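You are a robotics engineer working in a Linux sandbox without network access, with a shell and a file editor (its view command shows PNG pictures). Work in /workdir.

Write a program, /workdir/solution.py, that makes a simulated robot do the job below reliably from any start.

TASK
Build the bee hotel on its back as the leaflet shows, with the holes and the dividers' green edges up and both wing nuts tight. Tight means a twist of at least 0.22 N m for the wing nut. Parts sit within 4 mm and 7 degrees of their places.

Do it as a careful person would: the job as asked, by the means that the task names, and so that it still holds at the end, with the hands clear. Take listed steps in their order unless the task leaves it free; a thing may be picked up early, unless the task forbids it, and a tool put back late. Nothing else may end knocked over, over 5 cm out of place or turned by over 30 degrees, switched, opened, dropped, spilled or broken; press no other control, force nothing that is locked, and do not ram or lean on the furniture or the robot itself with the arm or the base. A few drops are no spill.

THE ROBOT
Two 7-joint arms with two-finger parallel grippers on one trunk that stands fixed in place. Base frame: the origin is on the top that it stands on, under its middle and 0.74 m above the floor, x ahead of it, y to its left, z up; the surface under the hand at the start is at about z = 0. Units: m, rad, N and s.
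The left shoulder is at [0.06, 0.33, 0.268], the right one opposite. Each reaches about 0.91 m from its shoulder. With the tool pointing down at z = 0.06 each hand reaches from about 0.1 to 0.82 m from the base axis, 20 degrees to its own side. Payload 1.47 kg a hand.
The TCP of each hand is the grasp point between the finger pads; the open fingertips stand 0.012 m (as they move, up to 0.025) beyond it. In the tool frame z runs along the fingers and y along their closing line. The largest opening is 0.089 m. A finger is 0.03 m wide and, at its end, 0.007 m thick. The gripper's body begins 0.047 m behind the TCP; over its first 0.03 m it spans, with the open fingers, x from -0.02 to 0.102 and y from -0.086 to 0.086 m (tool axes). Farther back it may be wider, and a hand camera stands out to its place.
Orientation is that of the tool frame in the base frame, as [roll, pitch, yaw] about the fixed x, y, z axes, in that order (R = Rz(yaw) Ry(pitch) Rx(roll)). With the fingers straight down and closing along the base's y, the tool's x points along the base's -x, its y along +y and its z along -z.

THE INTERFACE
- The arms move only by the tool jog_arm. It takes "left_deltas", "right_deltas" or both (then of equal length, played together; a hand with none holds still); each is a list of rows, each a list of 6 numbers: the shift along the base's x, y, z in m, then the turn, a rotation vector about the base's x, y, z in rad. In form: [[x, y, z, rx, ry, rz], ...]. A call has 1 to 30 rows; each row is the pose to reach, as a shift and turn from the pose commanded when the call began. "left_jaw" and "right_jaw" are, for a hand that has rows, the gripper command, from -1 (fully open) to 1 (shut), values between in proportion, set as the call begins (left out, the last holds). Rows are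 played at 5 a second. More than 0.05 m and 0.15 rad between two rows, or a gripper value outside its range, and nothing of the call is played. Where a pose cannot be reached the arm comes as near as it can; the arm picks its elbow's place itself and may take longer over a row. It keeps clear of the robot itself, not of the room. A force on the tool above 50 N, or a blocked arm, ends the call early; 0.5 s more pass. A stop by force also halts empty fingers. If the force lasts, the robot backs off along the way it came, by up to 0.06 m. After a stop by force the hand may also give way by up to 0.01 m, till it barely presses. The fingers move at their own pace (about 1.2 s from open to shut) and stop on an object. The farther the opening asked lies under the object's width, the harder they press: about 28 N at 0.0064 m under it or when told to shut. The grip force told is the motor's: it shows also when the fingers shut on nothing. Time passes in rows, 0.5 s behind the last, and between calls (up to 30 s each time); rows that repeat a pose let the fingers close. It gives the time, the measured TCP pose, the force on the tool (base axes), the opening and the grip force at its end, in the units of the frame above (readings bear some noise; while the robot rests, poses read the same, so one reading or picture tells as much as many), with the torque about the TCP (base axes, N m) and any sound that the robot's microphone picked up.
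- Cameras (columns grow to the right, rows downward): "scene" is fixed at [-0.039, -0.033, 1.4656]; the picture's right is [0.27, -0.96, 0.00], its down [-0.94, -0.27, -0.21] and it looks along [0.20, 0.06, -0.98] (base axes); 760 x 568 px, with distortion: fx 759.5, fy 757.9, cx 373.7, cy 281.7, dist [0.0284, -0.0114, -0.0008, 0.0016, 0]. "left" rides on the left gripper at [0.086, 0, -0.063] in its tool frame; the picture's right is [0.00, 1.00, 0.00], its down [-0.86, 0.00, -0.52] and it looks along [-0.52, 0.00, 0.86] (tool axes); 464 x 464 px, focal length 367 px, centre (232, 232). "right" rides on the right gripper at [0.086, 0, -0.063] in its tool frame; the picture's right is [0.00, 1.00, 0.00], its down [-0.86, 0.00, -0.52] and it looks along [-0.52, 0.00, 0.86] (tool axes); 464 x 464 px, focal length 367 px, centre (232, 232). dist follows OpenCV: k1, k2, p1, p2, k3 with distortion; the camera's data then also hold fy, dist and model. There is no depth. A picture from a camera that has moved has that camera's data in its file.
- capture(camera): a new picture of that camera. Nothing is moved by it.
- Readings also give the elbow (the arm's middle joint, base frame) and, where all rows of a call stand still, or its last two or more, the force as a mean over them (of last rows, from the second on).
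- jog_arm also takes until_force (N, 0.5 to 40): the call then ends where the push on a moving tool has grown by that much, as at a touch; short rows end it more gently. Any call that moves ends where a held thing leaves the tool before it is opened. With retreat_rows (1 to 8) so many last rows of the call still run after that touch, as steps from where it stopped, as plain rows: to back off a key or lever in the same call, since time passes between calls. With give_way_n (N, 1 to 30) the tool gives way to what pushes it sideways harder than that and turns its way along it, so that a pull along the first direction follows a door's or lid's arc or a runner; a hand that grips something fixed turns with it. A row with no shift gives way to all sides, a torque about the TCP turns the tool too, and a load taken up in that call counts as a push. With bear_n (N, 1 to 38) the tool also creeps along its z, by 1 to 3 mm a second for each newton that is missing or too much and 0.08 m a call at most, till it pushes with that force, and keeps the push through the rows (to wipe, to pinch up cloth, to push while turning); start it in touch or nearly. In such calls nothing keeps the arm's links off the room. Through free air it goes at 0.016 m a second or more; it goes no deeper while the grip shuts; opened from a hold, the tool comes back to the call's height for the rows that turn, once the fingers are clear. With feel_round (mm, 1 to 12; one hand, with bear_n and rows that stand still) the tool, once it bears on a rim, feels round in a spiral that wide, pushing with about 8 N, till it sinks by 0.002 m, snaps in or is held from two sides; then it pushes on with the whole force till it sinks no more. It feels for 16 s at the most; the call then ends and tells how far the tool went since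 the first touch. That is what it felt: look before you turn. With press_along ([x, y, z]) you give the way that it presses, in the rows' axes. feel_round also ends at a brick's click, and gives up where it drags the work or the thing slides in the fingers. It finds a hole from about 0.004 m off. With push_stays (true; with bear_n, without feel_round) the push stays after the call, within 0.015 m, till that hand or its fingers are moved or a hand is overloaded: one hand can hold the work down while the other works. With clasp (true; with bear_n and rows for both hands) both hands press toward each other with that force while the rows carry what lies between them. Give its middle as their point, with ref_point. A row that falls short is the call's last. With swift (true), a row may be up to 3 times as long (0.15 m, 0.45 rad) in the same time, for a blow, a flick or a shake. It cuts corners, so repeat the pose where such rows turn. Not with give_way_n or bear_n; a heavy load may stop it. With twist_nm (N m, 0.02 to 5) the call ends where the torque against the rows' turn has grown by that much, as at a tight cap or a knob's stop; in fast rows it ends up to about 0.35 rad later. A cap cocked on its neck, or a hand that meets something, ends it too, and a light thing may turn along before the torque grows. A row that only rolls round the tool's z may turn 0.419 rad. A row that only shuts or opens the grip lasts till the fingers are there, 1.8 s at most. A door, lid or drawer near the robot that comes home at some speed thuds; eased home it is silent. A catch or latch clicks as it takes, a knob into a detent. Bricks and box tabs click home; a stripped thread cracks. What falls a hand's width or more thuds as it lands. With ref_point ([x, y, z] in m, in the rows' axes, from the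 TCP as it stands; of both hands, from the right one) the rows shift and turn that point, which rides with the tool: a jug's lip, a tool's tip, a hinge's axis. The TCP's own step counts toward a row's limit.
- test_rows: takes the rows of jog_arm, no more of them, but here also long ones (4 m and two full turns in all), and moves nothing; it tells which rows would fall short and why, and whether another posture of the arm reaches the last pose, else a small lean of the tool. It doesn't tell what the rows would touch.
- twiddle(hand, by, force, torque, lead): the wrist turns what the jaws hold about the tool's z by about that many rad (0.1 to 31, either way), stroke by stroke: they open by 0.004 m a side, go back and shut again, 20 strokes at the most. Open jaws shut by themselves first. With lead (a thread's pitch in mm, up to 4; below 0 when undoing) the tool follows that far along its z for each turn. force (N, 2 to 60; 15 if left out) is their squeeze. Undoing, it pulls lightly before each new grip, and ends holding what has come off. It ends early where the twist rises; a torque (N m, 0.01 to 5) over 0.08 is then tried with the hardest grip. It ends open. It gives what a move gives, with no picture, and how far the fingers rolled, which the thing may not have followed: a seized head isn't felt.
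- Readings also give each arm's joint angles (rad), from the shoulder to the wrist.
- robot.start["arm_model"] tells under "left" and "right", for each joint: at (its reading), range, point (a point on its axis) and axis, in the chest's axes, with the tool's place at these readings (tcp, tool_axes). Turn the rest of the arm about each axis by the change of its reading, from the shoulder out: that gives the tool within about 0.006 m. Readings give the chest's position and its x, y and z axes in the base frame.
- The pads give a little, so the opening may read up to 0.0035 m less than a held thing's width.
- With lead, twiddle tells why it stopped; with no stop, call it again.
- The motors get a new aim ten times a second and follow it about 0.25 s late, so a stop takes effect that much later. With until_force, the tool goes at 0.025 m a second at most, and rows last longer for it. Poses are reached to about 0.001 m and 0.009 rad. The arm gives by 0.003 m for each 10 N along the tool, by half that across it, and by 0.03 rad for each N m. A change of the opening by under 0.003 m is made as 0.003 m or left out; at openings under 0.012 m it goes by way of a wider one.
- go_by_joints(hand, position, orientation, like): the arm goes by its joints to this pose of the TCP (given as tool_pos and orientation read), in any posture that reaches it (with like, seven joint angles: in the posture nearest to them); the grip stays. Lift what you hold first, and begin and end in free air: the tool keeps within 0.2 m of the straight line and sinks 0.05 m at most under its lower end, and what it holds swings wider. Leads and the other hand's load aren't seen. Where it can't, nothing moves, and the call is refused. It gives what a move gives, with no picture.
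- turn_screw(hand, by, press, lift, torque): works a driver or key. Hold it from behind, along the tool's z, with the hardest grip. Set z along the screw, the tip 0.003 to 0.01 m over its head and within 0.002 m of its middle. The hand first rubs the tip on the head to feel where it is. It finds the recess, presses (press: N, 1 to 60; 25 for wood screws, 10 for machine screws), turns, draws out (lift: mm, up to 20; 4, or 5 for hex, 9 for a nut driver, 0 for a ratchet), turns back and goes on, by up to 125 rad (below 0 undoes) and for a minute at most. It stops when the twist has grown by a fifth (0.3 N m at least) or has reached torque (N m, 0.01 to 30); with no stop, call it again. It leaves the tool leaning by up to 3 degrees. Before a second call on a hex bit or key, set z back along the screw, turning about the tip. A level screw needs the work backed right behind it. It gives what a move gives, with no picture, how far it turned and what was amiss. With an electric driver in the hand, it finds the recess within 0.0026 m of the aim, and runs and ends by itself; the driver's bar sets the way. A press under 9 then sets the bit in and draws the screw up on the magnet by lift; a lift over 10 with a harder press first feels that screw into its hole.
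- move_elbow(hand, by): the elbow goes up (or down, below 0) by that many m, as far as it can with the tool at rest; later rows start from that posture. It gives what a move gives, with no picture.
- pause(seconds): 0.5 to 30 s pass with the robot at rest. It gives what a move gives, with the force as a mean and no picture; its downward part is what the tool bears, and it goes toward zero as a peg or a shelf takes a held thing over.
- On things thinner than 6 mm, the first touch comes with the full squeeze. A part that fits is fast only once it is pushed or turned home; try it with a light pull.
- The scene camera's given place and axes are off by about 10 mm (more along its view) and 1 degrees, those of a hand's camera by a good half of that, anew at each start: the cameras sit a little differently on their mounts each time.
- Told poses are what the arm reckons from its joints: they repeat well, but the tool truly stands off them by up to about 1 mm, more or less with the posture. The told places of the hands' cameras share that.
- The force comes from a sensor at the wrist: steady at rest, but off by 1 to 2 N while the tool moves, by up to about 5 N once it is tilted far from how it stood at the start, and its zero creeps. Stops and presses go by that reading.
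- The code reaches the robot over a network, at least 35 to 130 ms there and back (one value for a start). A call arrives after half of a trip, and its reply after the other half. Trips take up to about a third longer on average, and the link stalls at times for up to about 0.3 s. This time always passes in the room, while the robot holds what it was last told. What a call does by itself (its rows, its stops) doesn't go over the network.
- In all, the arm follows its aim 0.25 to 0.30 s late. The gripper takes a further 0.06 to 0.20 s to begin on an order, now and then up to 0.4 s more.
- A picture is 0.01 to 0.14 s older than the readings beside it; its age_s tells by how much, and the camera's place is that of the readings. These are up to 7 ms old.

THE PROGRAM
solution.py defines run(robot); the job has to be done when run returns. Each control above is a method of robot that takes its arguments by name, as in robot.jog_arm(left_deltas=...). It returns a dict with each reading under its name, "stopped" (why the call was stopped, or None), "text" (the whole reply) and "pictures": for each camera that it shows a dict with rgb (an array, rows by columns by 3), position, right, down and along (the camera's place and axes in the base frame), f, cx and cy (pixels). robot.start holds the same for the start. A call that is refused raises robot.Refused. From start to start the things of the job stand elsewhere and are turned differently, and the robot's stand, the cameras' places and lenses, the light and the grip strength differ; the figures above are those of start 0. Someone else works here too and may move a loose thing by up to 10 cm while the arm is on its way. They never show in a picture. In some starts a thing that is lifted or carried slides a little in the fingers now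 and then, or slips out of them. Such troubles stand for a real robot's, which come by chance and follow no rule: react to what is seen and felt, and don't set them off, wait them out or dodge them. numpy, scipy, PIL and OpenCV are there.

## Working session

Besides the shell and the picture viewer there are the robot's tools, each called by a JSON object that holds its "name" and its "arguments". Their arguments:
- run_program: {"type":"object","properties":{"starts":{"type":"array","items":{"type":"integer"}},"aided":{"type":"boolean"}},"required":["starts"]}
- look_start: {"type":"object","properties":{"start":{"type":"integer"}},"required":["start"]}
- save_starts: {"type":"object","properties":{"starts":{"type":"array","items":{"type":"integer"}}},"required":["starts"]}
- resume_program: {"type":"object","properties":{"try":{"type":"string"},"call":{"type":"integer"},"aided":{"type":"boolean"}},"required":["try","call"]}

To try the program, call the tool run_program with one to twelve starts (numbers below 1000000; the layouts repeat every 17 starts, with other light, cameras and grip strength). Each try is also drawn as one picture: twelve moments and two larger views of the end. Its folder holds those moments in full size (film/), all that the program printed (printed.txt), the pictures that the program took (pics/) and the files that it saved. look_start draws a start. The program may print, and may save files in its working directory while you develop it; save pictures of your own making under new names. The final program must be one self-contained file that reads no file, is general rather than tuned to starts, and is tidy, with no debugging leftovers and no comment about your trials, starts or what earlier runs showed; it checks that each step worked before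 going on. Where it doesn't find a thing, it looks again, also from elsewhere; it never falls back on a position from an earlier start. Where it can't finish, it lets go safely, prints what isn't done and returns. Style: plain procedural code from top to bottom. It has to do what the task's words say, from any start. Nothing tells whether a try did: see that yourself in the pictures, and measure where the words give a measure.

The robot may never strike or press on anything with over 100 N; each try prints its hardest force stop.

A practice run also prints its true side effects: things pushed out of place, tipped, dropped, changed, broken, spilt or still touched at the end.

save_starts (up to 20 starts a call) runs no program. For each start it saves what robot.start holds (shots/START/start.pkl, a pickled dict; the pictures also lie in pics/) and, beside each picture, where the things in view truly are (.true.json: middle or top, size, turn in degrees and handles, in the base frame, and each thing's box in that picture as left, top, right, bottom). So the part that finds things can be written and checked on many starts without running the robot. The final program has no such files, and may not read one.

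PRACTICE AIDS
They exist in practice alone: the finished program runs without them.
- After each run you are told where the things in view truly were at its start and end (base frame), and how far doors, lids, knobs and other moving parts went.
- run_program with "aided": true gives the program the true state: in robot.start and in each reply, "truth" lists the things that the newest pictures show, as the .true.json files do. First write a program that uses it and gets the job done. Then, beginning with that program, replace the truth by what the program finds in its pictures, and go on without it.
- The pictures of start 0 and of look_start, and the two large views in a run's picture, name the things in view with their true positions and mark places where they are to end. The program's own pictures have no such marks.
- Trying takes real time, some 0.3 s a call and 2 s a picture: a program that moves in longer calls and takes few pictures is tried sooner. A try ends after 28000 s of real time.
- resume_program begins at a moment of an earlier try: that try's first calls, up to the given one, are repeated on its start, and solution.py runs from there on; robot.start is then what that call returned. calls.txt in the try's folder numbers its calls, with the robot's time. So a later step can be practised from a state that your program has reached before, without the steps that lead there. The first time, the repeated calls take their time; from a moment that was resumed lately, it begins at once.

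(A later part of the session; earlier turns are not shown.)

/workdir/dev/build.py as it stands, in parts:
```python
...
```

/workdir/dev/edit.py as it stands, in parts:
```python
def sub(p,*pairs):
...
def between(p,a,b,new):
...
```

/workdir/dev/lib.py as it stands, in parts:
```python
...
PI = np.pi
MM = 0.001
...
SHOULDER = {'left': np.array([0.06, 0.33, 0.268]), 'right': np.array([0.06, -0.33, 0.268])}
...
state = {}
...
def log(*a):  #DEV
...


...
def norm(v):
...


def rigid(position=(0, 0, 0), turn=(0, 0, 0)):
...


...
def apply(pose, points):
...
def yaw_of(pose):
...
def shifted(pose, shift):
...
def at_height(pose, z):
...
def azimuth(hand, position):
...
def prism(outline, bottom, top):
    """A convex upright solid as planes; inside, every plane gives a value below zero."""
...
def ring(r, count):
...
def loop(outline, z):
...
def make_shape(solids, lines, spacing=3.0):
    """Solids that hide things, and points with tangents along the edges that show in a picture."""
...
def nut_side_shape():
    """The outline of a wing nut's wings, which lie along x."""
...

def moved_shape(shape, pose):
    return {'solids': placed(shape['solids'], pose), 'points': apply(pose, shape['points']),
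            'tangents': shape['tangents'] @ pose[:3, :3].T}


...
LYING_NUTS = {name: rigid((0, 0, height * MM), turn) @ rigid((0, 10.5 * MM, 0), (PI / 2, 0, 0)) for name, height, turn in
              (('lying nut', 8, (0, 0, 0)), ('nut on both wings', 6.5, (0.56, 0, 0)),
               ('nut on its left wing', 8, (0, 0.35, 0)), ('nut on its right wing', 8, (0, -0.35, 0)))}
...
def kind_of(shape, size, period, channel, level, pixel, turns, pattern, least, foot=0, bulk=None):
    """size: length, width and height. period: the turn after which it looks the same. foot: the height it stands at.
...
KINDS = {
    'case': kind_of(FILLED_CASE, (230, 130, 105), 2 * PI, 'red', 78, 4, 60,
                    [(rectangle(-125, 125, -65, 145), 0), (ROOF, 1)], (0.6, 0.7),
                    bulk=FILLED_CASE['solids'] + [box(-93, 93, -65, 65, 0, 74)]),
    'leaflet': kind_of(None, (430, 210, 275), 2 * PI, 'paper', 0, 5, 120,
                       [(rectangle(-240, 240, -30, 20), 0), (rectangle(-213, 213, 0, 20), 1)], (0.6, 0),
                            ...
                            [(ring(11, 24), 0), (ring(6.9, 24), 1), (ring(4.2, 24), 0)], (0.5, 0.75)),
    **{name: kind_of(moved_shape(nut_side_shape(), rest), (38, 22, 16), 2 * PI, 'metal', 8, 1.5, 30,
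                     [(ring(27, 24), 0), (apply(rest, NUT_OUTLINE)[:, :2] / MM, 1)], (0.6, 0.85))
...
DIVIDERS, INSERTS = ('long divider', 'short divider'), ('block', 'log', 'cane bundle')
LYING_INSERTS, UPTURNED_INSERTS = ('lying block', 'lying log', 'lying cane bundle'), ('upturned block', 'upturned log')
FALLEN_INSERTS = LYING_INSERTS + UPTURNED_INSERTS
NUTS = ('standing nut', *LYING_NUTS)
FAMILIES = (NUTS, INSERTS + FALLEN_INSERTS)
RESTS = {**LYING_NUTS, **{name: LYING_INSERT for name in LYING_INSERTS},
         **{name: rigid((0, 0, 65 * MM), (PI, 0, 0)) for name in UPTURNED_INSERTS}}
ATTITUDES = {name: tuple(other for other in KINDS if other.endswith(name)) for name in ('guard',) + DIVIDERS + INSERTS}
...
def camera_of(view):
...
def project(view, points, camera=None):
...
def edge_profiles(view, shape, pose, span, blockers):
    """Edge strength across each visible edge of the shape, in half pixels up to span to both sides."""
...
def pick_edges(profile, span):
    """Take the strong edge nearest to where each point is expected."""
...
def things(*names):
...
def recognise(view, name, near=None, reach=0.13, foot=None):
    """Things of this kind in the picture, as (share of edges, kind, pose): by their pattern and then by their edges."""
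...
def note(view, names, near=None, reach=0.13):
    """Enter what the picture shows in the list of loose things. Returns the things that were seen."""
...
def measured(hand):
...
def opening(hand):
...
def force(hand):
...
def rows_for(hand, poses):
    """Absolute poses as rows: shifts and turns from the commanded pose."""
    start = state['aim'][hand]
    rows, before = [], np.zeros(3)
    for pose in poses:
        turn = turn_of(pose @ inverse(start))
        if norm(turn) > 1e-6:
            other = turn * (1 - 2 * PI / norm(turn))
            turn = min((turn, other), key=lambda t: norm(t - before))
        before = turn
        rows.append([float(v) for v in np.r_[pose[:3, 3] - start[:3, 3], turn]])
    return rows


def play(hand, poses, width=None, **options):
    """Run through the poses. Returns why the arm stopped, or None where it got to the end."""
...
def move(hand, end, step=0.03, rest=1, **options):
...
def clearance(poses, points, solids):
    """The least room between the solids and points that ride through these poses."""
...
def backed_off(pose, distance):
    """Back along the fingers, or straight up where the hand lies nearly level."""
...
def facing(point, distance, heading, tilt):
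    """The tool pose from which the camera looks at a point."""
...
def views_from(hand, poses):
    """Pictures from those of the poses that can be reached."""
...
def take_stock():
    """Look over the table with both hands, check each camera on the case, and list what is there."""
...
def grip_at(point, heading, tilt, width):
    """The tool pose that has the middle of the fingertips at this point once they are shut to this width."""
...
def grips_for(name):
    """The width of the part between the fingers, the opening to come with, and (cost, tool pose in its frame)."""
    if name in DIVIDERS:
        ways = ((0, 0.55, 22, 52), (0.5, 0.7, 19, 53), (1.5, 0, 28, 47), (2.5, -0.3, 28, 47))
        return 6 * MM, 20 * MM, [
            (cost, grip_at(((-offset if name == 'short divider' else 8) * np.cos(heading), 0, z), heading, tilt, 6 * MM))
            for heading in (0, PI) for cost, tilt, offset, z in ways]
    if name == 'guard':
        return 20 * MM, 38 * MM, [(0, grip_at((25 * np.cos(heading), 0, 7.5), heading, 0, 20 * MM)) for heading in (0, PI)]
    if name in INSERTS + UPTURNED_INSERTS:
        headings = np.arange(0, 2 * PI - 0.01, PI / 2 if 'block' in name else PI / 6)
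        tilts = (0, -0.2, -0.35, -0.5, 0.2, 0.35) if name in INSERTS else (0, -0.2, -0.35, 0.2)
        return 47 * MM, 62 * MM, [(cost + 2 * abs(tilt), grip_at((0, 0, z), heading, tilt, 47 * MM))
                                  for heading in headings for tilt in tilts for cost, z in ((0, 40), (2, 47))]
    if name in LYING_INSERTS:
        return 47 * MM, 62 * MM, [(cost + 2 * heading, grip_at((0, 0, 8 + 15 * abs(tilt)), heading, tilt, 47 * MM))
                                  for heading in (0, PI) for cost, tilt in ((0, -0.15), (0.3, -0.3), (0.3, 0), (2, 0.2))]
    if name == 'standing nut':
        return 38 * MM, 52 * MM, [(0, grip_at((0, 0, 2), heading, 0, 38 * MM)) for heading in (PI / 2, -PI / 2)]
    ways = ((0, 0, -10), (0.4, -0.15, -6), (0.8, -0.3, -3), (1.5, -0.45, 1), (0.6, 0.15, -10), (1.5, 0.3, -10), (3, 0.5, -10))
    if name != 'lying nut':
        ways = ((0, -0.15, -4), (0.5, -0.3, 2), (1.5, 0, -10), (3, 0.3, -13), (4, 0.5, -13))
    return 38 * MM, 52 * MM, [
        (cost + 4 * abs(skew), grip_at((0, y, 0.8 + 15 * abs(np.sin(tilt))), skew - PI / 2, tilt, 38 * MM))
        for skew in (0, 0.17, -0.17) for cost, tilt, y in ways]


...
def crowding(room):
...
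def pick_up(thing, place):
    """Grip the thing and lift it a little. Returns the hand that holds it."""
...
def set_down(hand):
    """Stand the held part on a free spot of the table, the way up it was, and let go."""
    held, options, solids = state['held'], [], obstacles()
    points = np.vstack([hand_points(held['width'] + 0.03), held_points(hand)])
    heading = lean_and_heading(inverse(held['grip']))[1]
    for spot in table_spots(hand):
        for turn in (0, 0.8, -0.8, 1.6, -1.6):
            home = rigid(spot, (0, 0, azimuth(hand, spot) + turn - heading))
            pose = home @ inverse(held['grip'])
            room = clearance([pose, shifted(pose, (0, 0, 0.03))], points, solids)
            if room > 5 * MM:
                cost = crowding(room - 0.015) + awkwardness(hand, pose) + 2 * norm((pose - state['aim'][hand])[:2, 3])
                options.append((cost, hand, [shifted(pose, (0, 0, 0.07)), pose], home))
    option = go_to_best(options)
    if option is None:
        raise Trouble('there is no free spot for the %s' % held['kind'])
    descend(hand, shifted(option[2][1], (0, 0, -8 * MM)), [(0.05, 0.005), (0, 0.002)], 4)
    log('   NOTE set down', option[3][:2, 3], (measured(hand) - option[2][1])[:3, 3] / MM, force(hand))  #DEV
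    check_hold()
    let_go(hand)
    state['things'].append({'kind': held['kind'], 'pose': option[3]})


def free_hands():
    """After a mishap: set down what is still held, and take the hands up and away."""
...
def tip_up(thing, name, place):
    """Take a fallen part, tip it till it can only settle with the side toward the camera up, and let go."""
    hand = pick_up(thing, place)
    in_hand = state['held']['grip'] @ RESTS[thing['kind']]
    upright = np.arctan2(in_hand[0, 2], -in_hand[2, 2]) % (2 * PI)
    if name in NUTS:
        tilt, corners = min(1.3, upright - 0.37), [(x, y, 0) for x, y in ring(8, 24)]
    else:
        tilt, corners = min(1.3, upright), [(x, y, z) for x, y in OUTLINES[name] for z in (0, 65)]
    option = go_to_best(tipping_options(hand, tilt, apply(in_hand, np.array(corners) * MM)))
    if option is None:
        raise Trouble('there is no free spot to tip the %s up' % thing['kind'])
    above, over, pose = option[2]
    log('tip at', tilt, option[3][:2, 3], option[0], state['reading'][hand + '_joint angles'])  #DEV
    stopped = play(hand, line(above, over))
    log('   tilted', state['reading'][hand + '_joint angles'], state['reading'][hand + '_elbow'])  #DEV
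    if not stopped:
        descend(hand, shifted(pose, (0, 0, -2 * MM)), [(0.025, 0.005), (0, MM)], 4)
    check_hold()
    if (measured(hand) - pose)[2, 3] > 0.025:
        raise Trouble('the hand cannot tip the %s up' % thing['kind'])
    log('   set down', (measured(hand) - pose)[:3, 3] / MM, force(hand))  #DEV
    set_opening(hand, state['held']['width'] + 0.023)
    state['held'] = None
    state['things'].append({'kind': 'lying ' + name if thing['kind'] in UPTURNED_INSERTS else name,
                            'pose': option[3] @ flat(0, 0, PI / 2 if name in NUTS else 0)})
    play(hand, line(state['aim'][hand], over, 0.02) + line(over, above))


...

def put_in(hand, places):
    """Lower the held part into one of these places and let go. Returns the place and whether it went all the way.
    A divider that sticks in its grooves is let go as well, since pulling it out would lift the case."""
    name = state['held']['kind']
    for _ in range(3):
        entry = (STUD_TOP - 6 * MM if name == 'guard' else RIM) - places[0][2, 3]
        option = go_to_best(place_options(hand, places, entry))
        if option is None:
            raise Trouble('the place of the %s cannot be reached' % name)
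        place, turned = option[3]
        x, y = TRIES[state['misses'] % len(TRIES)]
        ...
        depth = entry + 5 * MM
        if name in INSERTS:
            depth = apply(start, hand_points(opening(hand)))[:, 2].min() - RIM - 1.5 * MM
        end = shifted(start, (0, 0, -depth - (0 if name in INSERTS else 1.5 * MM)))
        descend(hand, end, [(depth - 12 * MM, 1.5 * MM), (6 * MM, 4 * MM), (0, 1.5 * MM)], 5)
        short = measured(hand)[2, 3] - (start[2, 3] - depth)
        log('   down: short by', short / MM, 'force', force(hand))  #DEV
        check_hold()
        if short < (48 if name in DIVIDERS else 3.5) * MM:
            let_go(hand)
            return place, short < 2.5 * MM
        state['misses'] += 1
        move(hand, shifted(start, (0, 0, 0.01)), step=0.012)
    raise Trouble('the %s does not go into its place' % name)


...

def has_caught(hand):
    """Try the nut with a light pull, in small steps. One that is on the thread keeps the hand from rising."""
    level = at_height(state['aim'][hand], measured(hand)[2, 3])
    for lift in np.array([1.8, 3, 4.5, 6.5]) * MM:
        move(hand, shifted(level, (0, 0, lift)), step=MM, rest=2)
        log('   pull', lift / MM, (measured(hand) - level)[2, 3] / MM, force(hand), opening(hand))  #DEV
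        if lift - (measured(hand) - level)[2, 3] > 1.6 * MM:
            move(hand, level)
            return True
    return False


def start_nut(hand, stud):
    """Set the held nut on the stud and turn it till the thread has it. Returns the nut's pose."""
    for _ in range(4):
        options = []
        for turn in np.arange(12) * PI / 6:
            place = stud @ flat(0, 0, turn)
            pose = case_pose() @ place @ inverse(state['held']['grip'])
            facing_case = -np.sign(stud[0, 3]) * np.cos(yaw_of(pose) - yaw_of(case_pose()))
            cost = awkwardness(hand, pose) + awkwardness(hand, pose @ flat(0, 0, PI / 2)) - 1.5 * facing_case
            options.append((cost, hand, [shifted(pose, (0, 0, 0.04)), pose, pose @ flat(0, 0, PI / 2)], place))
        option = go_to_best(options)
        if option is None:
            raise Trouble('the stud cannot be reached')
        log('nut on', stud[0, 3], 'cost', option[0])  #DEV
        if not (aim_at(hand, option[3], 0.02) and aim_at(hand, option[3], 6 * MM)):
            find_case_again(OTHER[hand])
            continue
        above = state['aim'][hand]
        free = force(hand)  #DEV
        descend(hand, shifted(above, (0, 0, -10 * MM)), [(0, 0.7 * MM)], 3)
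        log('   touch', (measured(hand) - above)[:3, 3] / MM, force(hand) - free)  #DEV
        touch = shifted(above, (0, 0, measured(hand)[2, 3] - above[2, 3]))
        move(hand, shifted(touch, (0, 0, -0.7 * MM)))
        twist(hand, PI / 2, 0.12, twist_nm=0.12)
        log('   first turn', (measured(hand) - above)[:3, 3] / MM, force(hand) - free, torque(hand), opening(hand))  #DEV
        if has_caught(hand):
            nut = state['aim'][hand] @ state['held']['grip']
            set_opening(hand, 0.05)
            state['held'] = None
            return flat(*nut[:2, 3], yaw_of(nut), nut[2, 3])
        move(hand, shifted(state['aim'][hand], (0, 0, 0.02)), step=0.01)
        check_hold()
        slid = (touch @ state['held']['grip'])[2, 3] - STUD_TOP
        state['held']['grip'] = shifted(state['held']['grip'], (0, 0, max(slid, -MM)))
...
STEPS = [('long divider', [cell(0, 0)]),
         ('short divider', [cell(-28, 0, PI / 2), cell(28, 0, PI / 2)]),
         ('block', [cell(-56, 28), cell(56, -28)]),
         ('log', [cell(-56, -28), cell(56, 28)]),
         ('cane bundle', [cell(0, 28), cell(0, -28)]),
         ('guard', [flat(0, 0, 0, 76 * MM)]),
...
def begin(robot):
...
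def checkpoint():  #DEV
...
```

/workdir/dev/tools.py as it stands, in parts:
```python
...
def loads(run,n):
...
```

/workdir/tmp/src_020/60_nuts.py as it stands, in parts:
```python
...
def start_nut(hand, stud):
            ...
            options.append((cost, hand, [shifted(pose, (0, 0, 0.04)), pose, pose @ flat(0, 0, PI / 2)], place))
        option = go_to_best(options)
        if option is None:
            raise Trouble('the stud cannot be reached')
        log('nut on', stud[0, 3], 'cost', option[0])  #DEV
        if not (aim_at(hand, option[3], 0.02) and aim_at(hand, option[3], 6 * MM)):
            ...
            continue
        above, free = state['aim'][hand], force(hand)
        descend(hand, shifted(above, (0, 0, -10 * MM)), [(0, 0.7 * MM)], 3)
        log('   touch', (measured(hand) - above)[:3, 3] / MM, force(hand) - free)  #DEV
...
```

```bash
cd /workdir/dev; cat > e.py <<'E'
from edit import *
between('src/60_nuts.py','def has_caught(hand):','def start_nut(','')
sub('src/60_nuts.py',
 ("        above = state['aim'][hand]\n        free = force(hand)  #DEV\n","        above, free = state['aim'][hand], force(hand)\n"),
 ("if has_caught(hand):","if is_fast(hand, free):"))
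sub('src/55_case.py',
 ("def put_in(hand, places):",'''def is_fast(hand, free):
    """Try the held part with a light pull. One that is fast keeps the hand from rising or hangs the case's weight
    on it; free is the force that was read in free air."""
    level = at_height(state['aim'][hand], measured(hand)[2, 3])
    for lift in np.array([1.8, 3, 4.5, 6.5]) * MM:
        move(hand, shifted(level, (0, 0, lift)), step=MM, rest=2)
        log('   pull', lift / MM, (measured(hand) - level)[2, 3] / MM, force(hand) - free, opening(hand))  #DEV
        if lift - (measured(hand) - level)[2, 3] > 1.6 * MM or (free - force(hand))[2] > 2.5:
            move(hand, level)
            return True
    return False


def put_in(hand, places):'''),
 ("A divider that sticks in its grooves is let go as well, since pulling it out would lift the case.","A part that sticks on the way is let go as well, since pulling it out would lift the case."),
 ("        start = state['aim'][hand]\n        depth = entry + 5 * MM\n","        start, free = state['aim'][hand], force(hand)\n        depth = entry + 5 * MM\n"),
 ("if short < (48 if name in DIVIDERS else 3.5) * MM:","if short < (48 if name in DIVIDERS else 3.5) * MM or is_fast(hand, free):"))
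sub('src/10_shapes.py',
 ("def moved_shape(shape, pose):",'''def nut_base_shape():
    """What shines on a wing nut that balances on its wings: its base and the roots of the wings."""
    lines = loop(ring(7.9, 24), 21) + loop(ring(3.8, 16), 21)
    for s in (1, -1):
        lines += 2 * [((s * 9, y, 18), (s * 13, y, 16.6)) for y in (1.47, -1.47)]
    return make_shape([prism(ring(7.5, 12), 15, 20.5)], lines, 1.0)


def moved_shape(shape, pose):'''),
 ("    **{name: kind_of(moved_shape(nut_side_shape(), rest)","""    'upturned nut': kind_of(nut_base_shape(), (38, 16, 21), PI, 'metal', 21, 1.0, 1,
                            [(ring(12, 24), 0), (ring(7.9, 24), 1), (ring(3.8, 24), 0)], (0.6, 0.85)),
    **{name: kind_of(moved_shape(nut_side_shape(), rest)"""),
 ("NUTS = ('standing nut', *LYING_NUTS)","NUTS = ('standing nut', 'upturned nut', *LYING_NUTS)"),
 ("**{name: rigid((0, 0, 65 * MM), (PI, 0, 0)) for name in UPTURNED_INSERTS}}","**{name: rigid((0, 0, KINDS[name]['height']), (PI, 0, 0)) for name in KINDS if 'upturned' in name}}"))
sub('src/50_parts.py',
 ("""    if name == 'standing nut':
        return 38 * MM, 52 * MM, [(0, grip_at((0, 0, 2), heading, 0, 38 * MM)) for heading in (PI / 2, -PI / 2)]
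""","""    if name in ('standing nut', 'upturned nut'):
        offset = 0 if name == 'standing nut' else 10
        return 38 * MM, 52 * MM, [(0, grip_at((0, s * offset, 2), s * PI / 2, 0, 38 * MM)) for s in (1, -1)]
"""))
sub('src/52_table.py',
 ("""                if room > 5 * MM:
                    options.append((cost + crowding(room - 0.03)""","""                forearm = np.linspace(apply(pose, (0, 0, -0.247)), SHOULDER[hand], 11)[1:6]
                if room > 5 * MM and clearance([np.eye(4)], forearm, solids) > 0.05:
                    options.append((cost + crowding(room - 0.03)"""),
 ("{'kind': 'lying ' + name if thing['kind'] in UPTURNED_INSERTS else name,","{'kind': thing['kind'].replace('upturned', 'lying') if 'upturned' in thing['kind'] else name,"))
E
python3 e.py; python3 build.py --lib; cat > t1.py <<'E'
from tools import *
import lib
state['verbose']=False
def shape(ro,ri,z):
    lines = loop(ring(ro, 24), z) + loop(ring(ri, 16), z)
    return make_shape([],lines,1.0)
for n in (836,839,842,845,917):
  try:
    v=loads('031_start31',n)
  except: continue
  state['things']=[]
  for name in NUTS:
    for s,nm,p in recognise(v,name,np.array([0.336,-0.391,0]),0.03): print(n,nm,round(s,2),p[:2,3].round(4),np.degrees(yaw_of(p)).round())
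  f=recognise(v,'upturned nut',np.array([0.336,-0.391,0]),0.03)
  if f:
    p=f[0][2]
    for r0 in (7.9,3.8):
        sh=make_shape([],loop(ring(r0,24),21),1.0); pr=pick_edges(edge_profiles(v,sh,p,3,()),3)
        c=project(v,apply(p,(0,0,0.021))); sg=np.sign(np.sum((pr['pixels']-c)*pr['across'],1))
        print('   r',r0+np.median(pr['miss']*sg)*norm(camera_of(v)[:3,3]-apply(p,(0,0,0.021)))/v['focal']/MM)
# false positives on other views with nuts
import random
fs=glob.glob('/workdir/runs/031_*/v*.pkl'); random.seed(1); random.shuffle(fs); cnt=0
for f in fs:
    v=loads(f.split('/')[-2],f.split('/')[-1][1:4])
    if state['held'] or not state['cast'].get(v['hand']) is not None: continue
    ts=[t for t in v['truth'] or [] if 'wing' in t['name'] and t['centre'][2]<0.02 and t['tilt']!=180]
    if not ts: continue
    state['things']=[t for t in state['things'] if t['kind'] not in NUTS]
    r=recognise(v,'upturned nut')
    cnt+=1
    for s,nm,p in r:
        if norm(p[:2,3]-(0.336,-0.391))>0.01: print('false',f[-22:],round(s,2),p[:2,3].round(3),[(t['centre'],t['tilt']) for t in ts],[(n2,round(x[0],2)) for n2 in NUTS for x in recognise(v,n2,p[:3,3],0.02)])
    if cnt>150: break
E
python3 t1.py
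```

```text
836 upturned nut 1.0 [ 0.3356 -0.3917] 63.0
   r 8.463163651761082
   r 3.8392990493868036
839 upturned nut 1.0 [ 0.3358 -0.3906] 62.0
   r 8.329846679353777
   r 3.814978051007919
842 upturned nut 0.98 [ 0.3348 -0.3922] 63.0
   r 8.398546054030552
   r 3.630372682358037
845 upturned nut 0.99 [ 0.3357 -0.3916] 63.0
   r 8.551621177441568
   r 3.4067830694634917
```

```bash
cd /workdir/dev; sed -i 's/loop(ring(7.9, 24), 21) + loop(ring(3.8, 16), 21)/loop(ring(8.3, 24), 21) + loop(ring(3.7, 16), 21)/; s/(ring(7.9, 24), 1), (ring(3.8, 24), 0)/(ring(8.3, 24), 1), (ring(3.7, 24), 0)/' ../src/10_shapes.py; cat > drop2.py <<'E'
def run(robot):
    begin(robot); take_stock(); rng=np.random.default_rng(int(robot.start['left_tool_pos'][0]*1e4))
    for k in range(9):
        state.update({'tried': [], 'misses': 0, 'last seen': None,'mishaps':[]})
        some=things(*DIVIDERS)
        if not some: break
        try:
            thing=some[rng.integers(len(some))]; name=thing['kind']
            places=dict(STEPS)[name]
            hand=pick_up(thing,places[0])
            back=rng.uniform(0,0.05); move(hand,backed_off(state['aim'][hand],-back),step=0.02)
            at=(measured(hand)@state['held']['grip'])[:3,3]
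            play(hand,[state['aim'][hand]]*3,width=0.0075); state['held']=None
            move(hand,backed_off(state['aim'][hand],0.06)); spot=(at[0],at[1],0.04); T=None
            for view in views_from(hand,[facing(spot,0.33,azimuth(hand,spot)+turn,tilt) for turn,tilt in ((0,0.3),(1.5,0.1))]):
                ts=[t for t in state['truth'] if 'divider' in t['name']]
                note(view,DIVIDERS)
            print(name,'from z',at[2].round(3),'->',[(t['name'][0],t['centre'],t['tilt']) for t in ts if t['tilt']>1 or abs(t['centre'][2]-0.039)>0.002],len(things(*DIVIDERS)))
            log('dropped',name,at)
            checkpoint()
        except Exception as e:
            print(name,repr(e)[:80]); free_hands()
E
cd ..; python3 dev/build.py dev/drop2.py
```

```text
(no output)
```

{"name": "run_program", "arguments": {"starts": [0,2,4,7,10,14], "aided": true}}

```text
start 0: the program ran to its end; ended at 323 s after 237 calls; force stops 0; side effects: none; picture: runs/032_start0/film.png
truly, at the start (base frame, m): hotel case middle [0.408, 0.051, 0.053], turned -87.0 degrees; long divider middle [0.318, 0.35, 0.039], turned -90.0 degrees; short divider middle [0.242, 0.35, 0.039], turned -90.0 degrees; short divider middle [0.28, 0.35, 0.039], turned -90.0 degrees; drilled block middle [0.203, 0.121, 0.033], turned 138.0 degrees; drilled block middle [0.512, -0.115, 0.033], turned -31.0 degrees; drilled log middle [0.254, -0.283, 0.033], turned -4.0 degrees; drilled log middle [0.364, -0.208, 0.033], turned -82.0 degrees; cane bundle middle [0.272, -0.195, 0.033], turned 85.0 degrees; cane bundle middle [0.147, -0.131, 0.033], turned -136.0 degrees; mesh guard middle [0.45, 0.432, 0.01], turned 97.0 degrees; wing nut middle [0.217, -0.047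, 0.008], turned -136.0 degrees; wing nut middle [0.312, -0.359, 0.008], turned 93.0 degrees
truly, at the end (base frame, m): hotel case middle [0.408, 0.051, 0.053], turned -87.0 degrees; long divider middle [0.318, 0.31, 0.039], turned -90.0 degrees; short divider middle [0.242, 0.333, 0.039], turned -89.0 degrees; short divider middle [0.28, 0.336, 0.039], turned -90.0 degrees; drilled block middle [0.203, 0.121, 0.033], turned 138.0 degrees; drilled block middle [0.512, -0.115, 0.033], turned -31.0 degrees; drilled log middle [0.254, -0.283, 0.033], turned -4.0 degrees; drilled log middle [0.364, -0.208, 0.033], turned -82.0 degrees; cane bundle middle [0.272, -0.195, 0.033], turned 85.0 degrees; mesh guard middle [0.45, 0.432, 0.01], turned 97.0 degrees; wing nut middle [0.312, -0.359, 0.008], turned 93.0 degrees; leaflet middle [0.659, 0.16, 0.133], turned -88.0 degrees
short divider UnboundLocalError("cannot access local variable 'ts' where it is not associated 
short divider from z 0.051 -> [] 3
long divider from z 0.066 -> [] 3
short divider from z 0.038 -> [] 3
short divider from z 0.045 -> [] 3
short divider from z 0.046 -> [] 3
long divider from z 0.065 -> [] 3
short divider from z 0.042 -> [] 3
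long divider from z 0.044 -> [] 3

start 2: the program ran to its end; ended at 355 s after 249 calls; force stops 0; side effects: none; picture: runs/032_start2/film.png
truly, at the start (base frame, m): hotel case middle [0.361, -0.081, 0.053], turned -92.0 degrees; long divider middle [0.318, 0.15, 0.039], turned -90.0 degrees; short divider middle [0.242, 0.15, 0.039], turned -90.0 degrees; short divider middle [0.28, 0.15, 0.039], turned -90.0 degrees; drilled block middle [0.389, -0.519, 0.033], turned -117.0 degrees; drilled block middle [0.14, -0.427, 0.033], turned -59.0 degrees; drilled log middle [0.157, -0.05, 0.033], turned 64.0 degrees; drilled log middle [0.408, -0.37, 0.033], turned -149.0 degrees; cane bundle middle [0.2, -0.212, 0.033], turned 39.0 degrees; cane bundle middle [0.386, -0.263, 0.033], turned -154.0 degrees; mesh guard middle [0.434, 0.265, 0.01], turned -87.0 degrees; wing nut middle [0.268, -0.251, 0.008], turned -88.0 degrees; wing nut middle [0.268, -0.346, 0.008], turned -96.0 degrees; leaflet middle [0.646, -0.059, 0.133], turned -89.0 degrees
truly, at the end (base frame, m): hotel case middle [0.361, -0.081, 0.053], turned -92.0 degrees; long divider middle [0.318, 0.122, 0.039], turned -90.0 degrees; short divider middle [0.23, 0.024, 0.033], turned -91.0 degrees; short divider middle [0.264, 0.091, 0.051], turned -92.0 degrees; drilled block middle [0.389, -0.519, 0.033], turned -117.0 degrees; drilled log middle [0.157, -0.05, 0.033], turned 64.0 degrees; drilled log middle [0.408, -0.37, 0.033], turned -149.0 degrees; cane bundle middle [0.2, -0.212, 0.033], turned 39.0 degrees; cane bundle middle [0.386, -0.263, 0.033], turned -154.0 degrees; mesh guard middle [0.434, 0.265, 0.01], turned -87.0 degrees; wing nut middle [0.268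, -0.251, 0.008], turned -88.0 degrees; wing nut middle [0.268, -0.346, 0.008], turned -96.0 degrees
short divider from z 0.065 -> [('s', [0.274, 0.115, 0.038], 16)] 3
long divider from z 0.062 -> [('s', [0.274, 0.115, 0.038], 16)] 3
short divider from z 0.072 -> [('s', [0.264, 0.069, 0.047], 17)] 3
long divider from z 0.056 -> [('s', [0.264, 0.069, 0.047], 17)] 3
short divider from z 0.039 -> [('s', [0.265, 0.041, 0.043], 12)] 3
short divider from z 0.077 -> [('s', [0.236, 0.089, 0.037], 17), ('s', [0.265, 0.041, 0.043], 12)] 3
short divider from z 0.054 -> [('s', [0.236, 0.089, 0.037], 17), ('s', [0.264, 0.091, 0.051], 22)] 3
short divider from z 0.066 -> [('s', [0.227, 0.06, 0.046], 15), ('s', [0.264, 0.091, 0.051], 22)] 3
short divider from z 0.04 -> [('s', [0.23, 0.024, 0.033], 0), ('s', [0.264, 0.091, 0.051], 22)] 3

start 4: the program ran to its end; ended at 337 s after 237 calls; force stops 0; side effects: none; picture: runs/032_start4/film.png
truly, at the start (base frame, m): hotel case middle [0.387, 0.114, 0.053], turned 158.0 degrees; long divider middle [0.318, 0.35, 0.039], turned -90.0 degrees; short divider middle [0.242, 0.35, 0.039], turned -90.0 degrees; short divider middle [0.28, 0.35, 0.039], turned -90.0 degrees; drilled block middle [0.231, -0.113, 0.033], turned 54.0 degrees; drilled block middle [0.457, -0.075, 0.033], turned -140.0 degrees; drilled log middle [0.407, -0.195, 0.033], turned 75.0 degrees; drilled log middle [0.169, -0.295, 0.033], turned -24.0 degrees; cane bundle middle [0.389, -0.369, 0.033], turned -137.0 degrees; cane bundle middle [0.498, -0.281, 0.033], turned 142.0 degrees; mesh guard middle [0.496, 0.403, 0.01], turned -98.0 degrees; wing nut middle [0.258, -0.269, 0.008], turned 48.0 degrees; wing nut middle [0.159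, 0.037, 0.008], turned -101.0 degrees; leaflet middle [0.648, 0.051, 0.133], turned -90.0 degrees
truly, at the end (base frame, m): hotel case middle [0.388, 0.111, 0.053], turned 159.0 degrees; long divider middle [0.319, 0.283, 0.038], turned -90.0 degrees; short divider middle [0.242, 0.35, 0.039], turned -90.0 degrees; short divider middle [0.279, 0.262, 0.037], turned -90.0 degrees; drilled block middle [0.231, -0.113, 0.033], turned 54.0 degrees; drilled block middle [0.457, -0.075, 0.033], turned -140.0 degrees; drilled log middle [0.407, -0.195, 0.033], turned 75.0 degrees; cane bundle middle [0.389, -0.369, 0.033], turned -137.0 degrees; cane bundle middle [0.498, -0.281, 0.033], turned 142.0 degrees; mesh guard middle [0.496, 0.403, 0.01], turned -98.0 degrees; wing nut middle [0.159, 0.037, 0.008], turned -101.0 degrees; leaflet middle [0.648, 0.051, 0.133], turned -90.0 degrees
short divider from z 0.073 -> [('s', [0.279, 0.275, 0.037], 5)] 3
short divider from z 0.037 -> [('s', [0.279, 0.292, 0.038], 6)] 3
long divider from z 0.055 -> [('s', [0.279, 0.292, 0.038], 6)] 3
short divider from z 0.043 -> [('s', [0.279, 0.262, 0.037], 4)] 3
long divider from z 0.066 -> [('s', [0.279, 0.262, 0.037], 4)] 3
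long divider from z 0.054 -> [('s', [0.279, 0.262, 0.037], 4)] 3
long divider from z 0.071 -> [('s', [0.279, 0.262, 0.037], 4)] 3
long divider from z 0.069 -> [('l', [0.317, 0.296, 0.039], 4), ('s', [0.279, 0.262, 0.037], 4)] 3
long divider from z 0.045 -> [('l', [0.319, 0.283, 0.038], 4), ('s', [0.279, 0.262, 0.037], 4)] 3

start 7: the program ran to its end; ended at 329 s after 232 calls; force stops 0; side effects: none; picture: runs/032_start7/film.png
truly, at the start (base frame, m): hotel case middle [0.241, 0.043, 0.053], turned 115.0 degrees; long divider middle [0.318, 0.3, 0.039], turned -90.0 degrees; short divider middle [0.242, 0.3, 0.039], turned -90.0 degrees; short divider middle [0.28, 0.3, 0.039], turned -90.0 degrees; drilled block middle [0.321, -0.368, 0.033], turned -144.0 degrees; drilled block middle [0.411, -0.213, 0.033], turned 118.0 degrees; drilled log middle [0.585, -0.311, 0.033], turned 98.0 degrees; cane bundle middle [0.427, -0.139, 0.033], turned 0.0 degrees; cane bundle middle [0.498, 0.082, 0.033], turned 102.0 degrees; mesh guard middle [0.441, 0.354, 0.01], turned -88.0 degrees; wing nut middle [0.467, -0.044, 0.008], turned 151.0 degrees; wing nut middle [0.279, -0.277, 0.008], turned 167.0 degrees; leaflet middle [0.655, 0.01, 0.133], turned -93.0 degrees
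truly, at the end (base frame, m): hotel case middle [0.241, 0.043, 0.053], turned 115.0 degrees; long divider middle [0.318, 0.259, 0.039], turned -89.0 degrees; short divider middle [0.236, 0.288, 0.038], turned -90.0 degrees; short divider middle [0.281, 0.234, 0.038], turned -90.0 degrees; drilled block middle [0.411, -0.213, 0.033], turned 118.0 degrees; cane bundle middle [0.427, -0.139, 0.033], turned 0.0 degrees; cane bundle middle [0.498, 0.082, 0.033], turned 102.0 degrees; mesh guard middle [0.441, 0.354, 0.01], turned -88.0 degrees; wing nut middle [0.467, -0.044, 0.008], turned 151.0 degrees
long divider from z 0.037 -> [] 3
long divider from z 0.047 -> [] 3
long divider from z 0.055 -> [] 3
short divider from z 0.04 -> [] 2
short divider from z 0.067 -> [('s', [0.281, 0.234, 0.038], 5)] 3
long divider from z 0.063 -> [('s', [0.281, 0.234, 0.038], 5)] 3
long divider from z 0.044 -> [('s', [0.281, 0.234, 0.038], 5)] 3
short divider from z 0.043 -> [('s', [0.281, 0.234, 0.038], 5)] 2
long divider from z 0.049 -> [('s', [0.236, 0.288, 0.038], 16), ('s', [0.281, 0.234, 0.038], 5)] 3

start 10: the program ran to its end; ended at 302 s after 219 calls; force stops 0; side effects: none; picture: runs/032_start10/film.png
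truly, at the start (base frame, m): hotel case middle [0.385, 0.023, 0.053], turned -87.0 degrees; long divider middle [0.318, 0.25, 0.039], turned -90.0 degrees; short divider middle [0.242, 0.25, 0.039], turned -90.0 degrees; short divider middle [0.28, 0.25, 0.039], turned -90.0 degrees; drilled block middle [0.613, -0.258, 0.033], turned -175.0 degrees; drilled block middle [0.212, -0.341, 0.033], turned -161.0 degrees; drilled log middle [0.545, -0.236, 0.033], turned 86.0 degrees; drilled log middle [0.146, -0.131, 0.033], turned -148.0 degrees; cane bundle middle [0.328, -0.3, 0.033], turned -131.0 degrees; cane bundle middle [0.343, -0.183, 0.033], turned 66.0 degrees; mesh guard middle [0.445, 0.309, 0.01], turned -93.0 degrees; wing nut middle [0.252, -0.143, 0.008], turned 123.0 degrees; wing nut middle [0.203, 0.086, 0.008], turned 71.0 degrees; leaflet middle [0.637, 0.05, 0.133], turned -90.0 degrees
truly, at the end (base frame, m): hotel case middle [0.384, 0.009, 0.053], turned -81.0 degrees; long divider middle [0.312, 0.207, 0.039], turned -90.0 degrees; short divider middle [0.242, 0.245, 0.039], turned -90.0 degrees; short divider middle [0.271, 0.106, 0.056], turned 99.0 degrees; drilled block middle [0.212, -0.341, 0.033], turned -161.0 degrees; drilled log middle [0.545, -0.236, 0.033], turned 86.0 degrees; drilled log middle [0.146, -0.131, 0.033], turned -148.0 degrees; cane bundle middle [0.328, -0.3, 0.033], turned -131.0 degrees; cane bundle middle [0.343, -0.183, 0.033], turned 66.0 degrees; mesh guard middle [0.445, 0.309, 0.01], turned -93.0 degrees; wing nut middle [0.252, -0.143, 0.008], turned 123.0 degrees; wing nut middle [0.203, 0.086, 0.008], turned 71.0 degrees; leaflet middle [0.637, 0.05, 0.133], turned -90.0 degrees
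long divider from z 0.053 -> [] 3
long divider from z 0.064 -> [] 3
short divider from z 0.049 -> [('s', [0.276, 0.224, 0.039], 7)] 3
short divider from z 0.063 -> [('s', [0.272, 0.218, 0.055], 0)] 3
long divider from z 0.07 -> [('l', [0.318, 0.2, 0.039], 3), ('s', [0.272, 0.218, 0.055], 0)] 3
short divider from z 0.07 -> [('l', [0.318, 0.2, 0.039], 3), ('s', [0.271, 0.106, 0.056], 90)] 2
long divider Trouble('the long divider is not between the fingers')
short divider from z 0.053 -> [('l', [0.318, 0.2, 0.039], 3), ('s', [0.271, 0.106, 0.056], 90)] 1
long divider from z 0.048 -> [('l', [0.312, 0.207, 0.039], 13), ('s', [0.271, 0.106, 0.056], 90)] 2

start 14: the program ran to its end; ended at 339 s after 243 calls; force stops 0; side effects: none; picture: runs/032_start14/film.png
truly, at the start (base frame, m): hotel case middle [0.383, -0.103, 0.053], turned 75.0 degrees; long divider middle [0.318, 0.2, 0.039], turned -90.0 degrees; short divider middle [0.242, 0.2, 0.039], turned -90.0 degrees; short divider middle [0.28, 0.2, 0.039], turned -90.0 degrees; drilled block middle [0.322, -0.291, 0.033], turned -153.0 degrees; drilled log middle [0.269, -0.43, 0.033], turned 175.0 degrees; drilled log middle [0.495, -0.374, 0.033], turned 44.0 degrees; cane bundle middle [0.195, -0.225, 0.033], turned 99.0 degrees; cane bundle middle [0.514, -0.475, 0.033], turned 70.0 degrees; mesh guard middle [0.433, 0.22, 0.01], turned -82.0 degrees; wing nut middle [0.336, -0.378, 0.008], turned 132.0 degrees; wing nut middle [0.381, -0.481, 0.008], turned -58.0 degrees; leaflet middle [0.664, -0.078, 0.133], turned -94.0 degrees
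truly, at the end (base frame, m): hotel case middle [0.383, -0.103, 0.053], turned 75.0 degrees; long divider middle [0.318, 0.178, 0.039], turned -90.0 degrees; short divider middle [0.206, 0.082, 0.003], turned -90.0 degrees; short divider middle [0.282, -0.002, 0.033], turned -89.0 degrees; drilled block middle [0.132, -0.129, 0.033], turned -65.0 degrees; drilled block middle [0.322, -0.291, 0.033], turned -153.0 degrees; drilled log middle [0.269, -0.43, 0.033], turned 175.0 degrees; drilled log middle [0.495, -0.374, 0.033], turned 44.0 degrees; cane bundle middle [0.195, -0.225, 0.033], turned 99.0 degrees; cane bundle middle [0.514, -0.475, 0.033], turned 70.0 degrees; mesh guard middle [0.433, 0.22, 0.01], turned -82.0 degrees; wing nut middle [0.336, -0.378, 0.008], turned 132.0 degrees; wing nut middle [0.381, -0.481, 0.008], turned -58.0 degrees
long divider from z 0.071 -> [] 3
short divider from z 0.069 -> [] 3
short divider from z 0.049 -> [] 3
short divider from z 0.069 -> [('s', [0.28, 0.107, 0.036], 4)] 3
short divider from z 0.054 -> [('s', [0.281, 0.06, 0.033], 0)] 3
short divider from z 0.038 -> [('s', [0.281, 0.06, 0.033], 0)] 3
short divider from z 0.059 -> [('s', [0.242, 0.135, 0.038], 5), ('s', [0.281, 0.06, 0.033], 0)] 3
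short divider from z 0.063 -> [('s', [0.206, 0.082, 0.003], 90), ('s', [0.281, 0.06, 0.033], 0)] 2
short divider from z 0.07 -> [('s', [0.206, 0.082, 0.003], 90), ('s', [0.282, -0.002, 0.033], 0)] 2
```

```bash
cd /workdir; python3 dev/build.py
```

```text
(no output)
```

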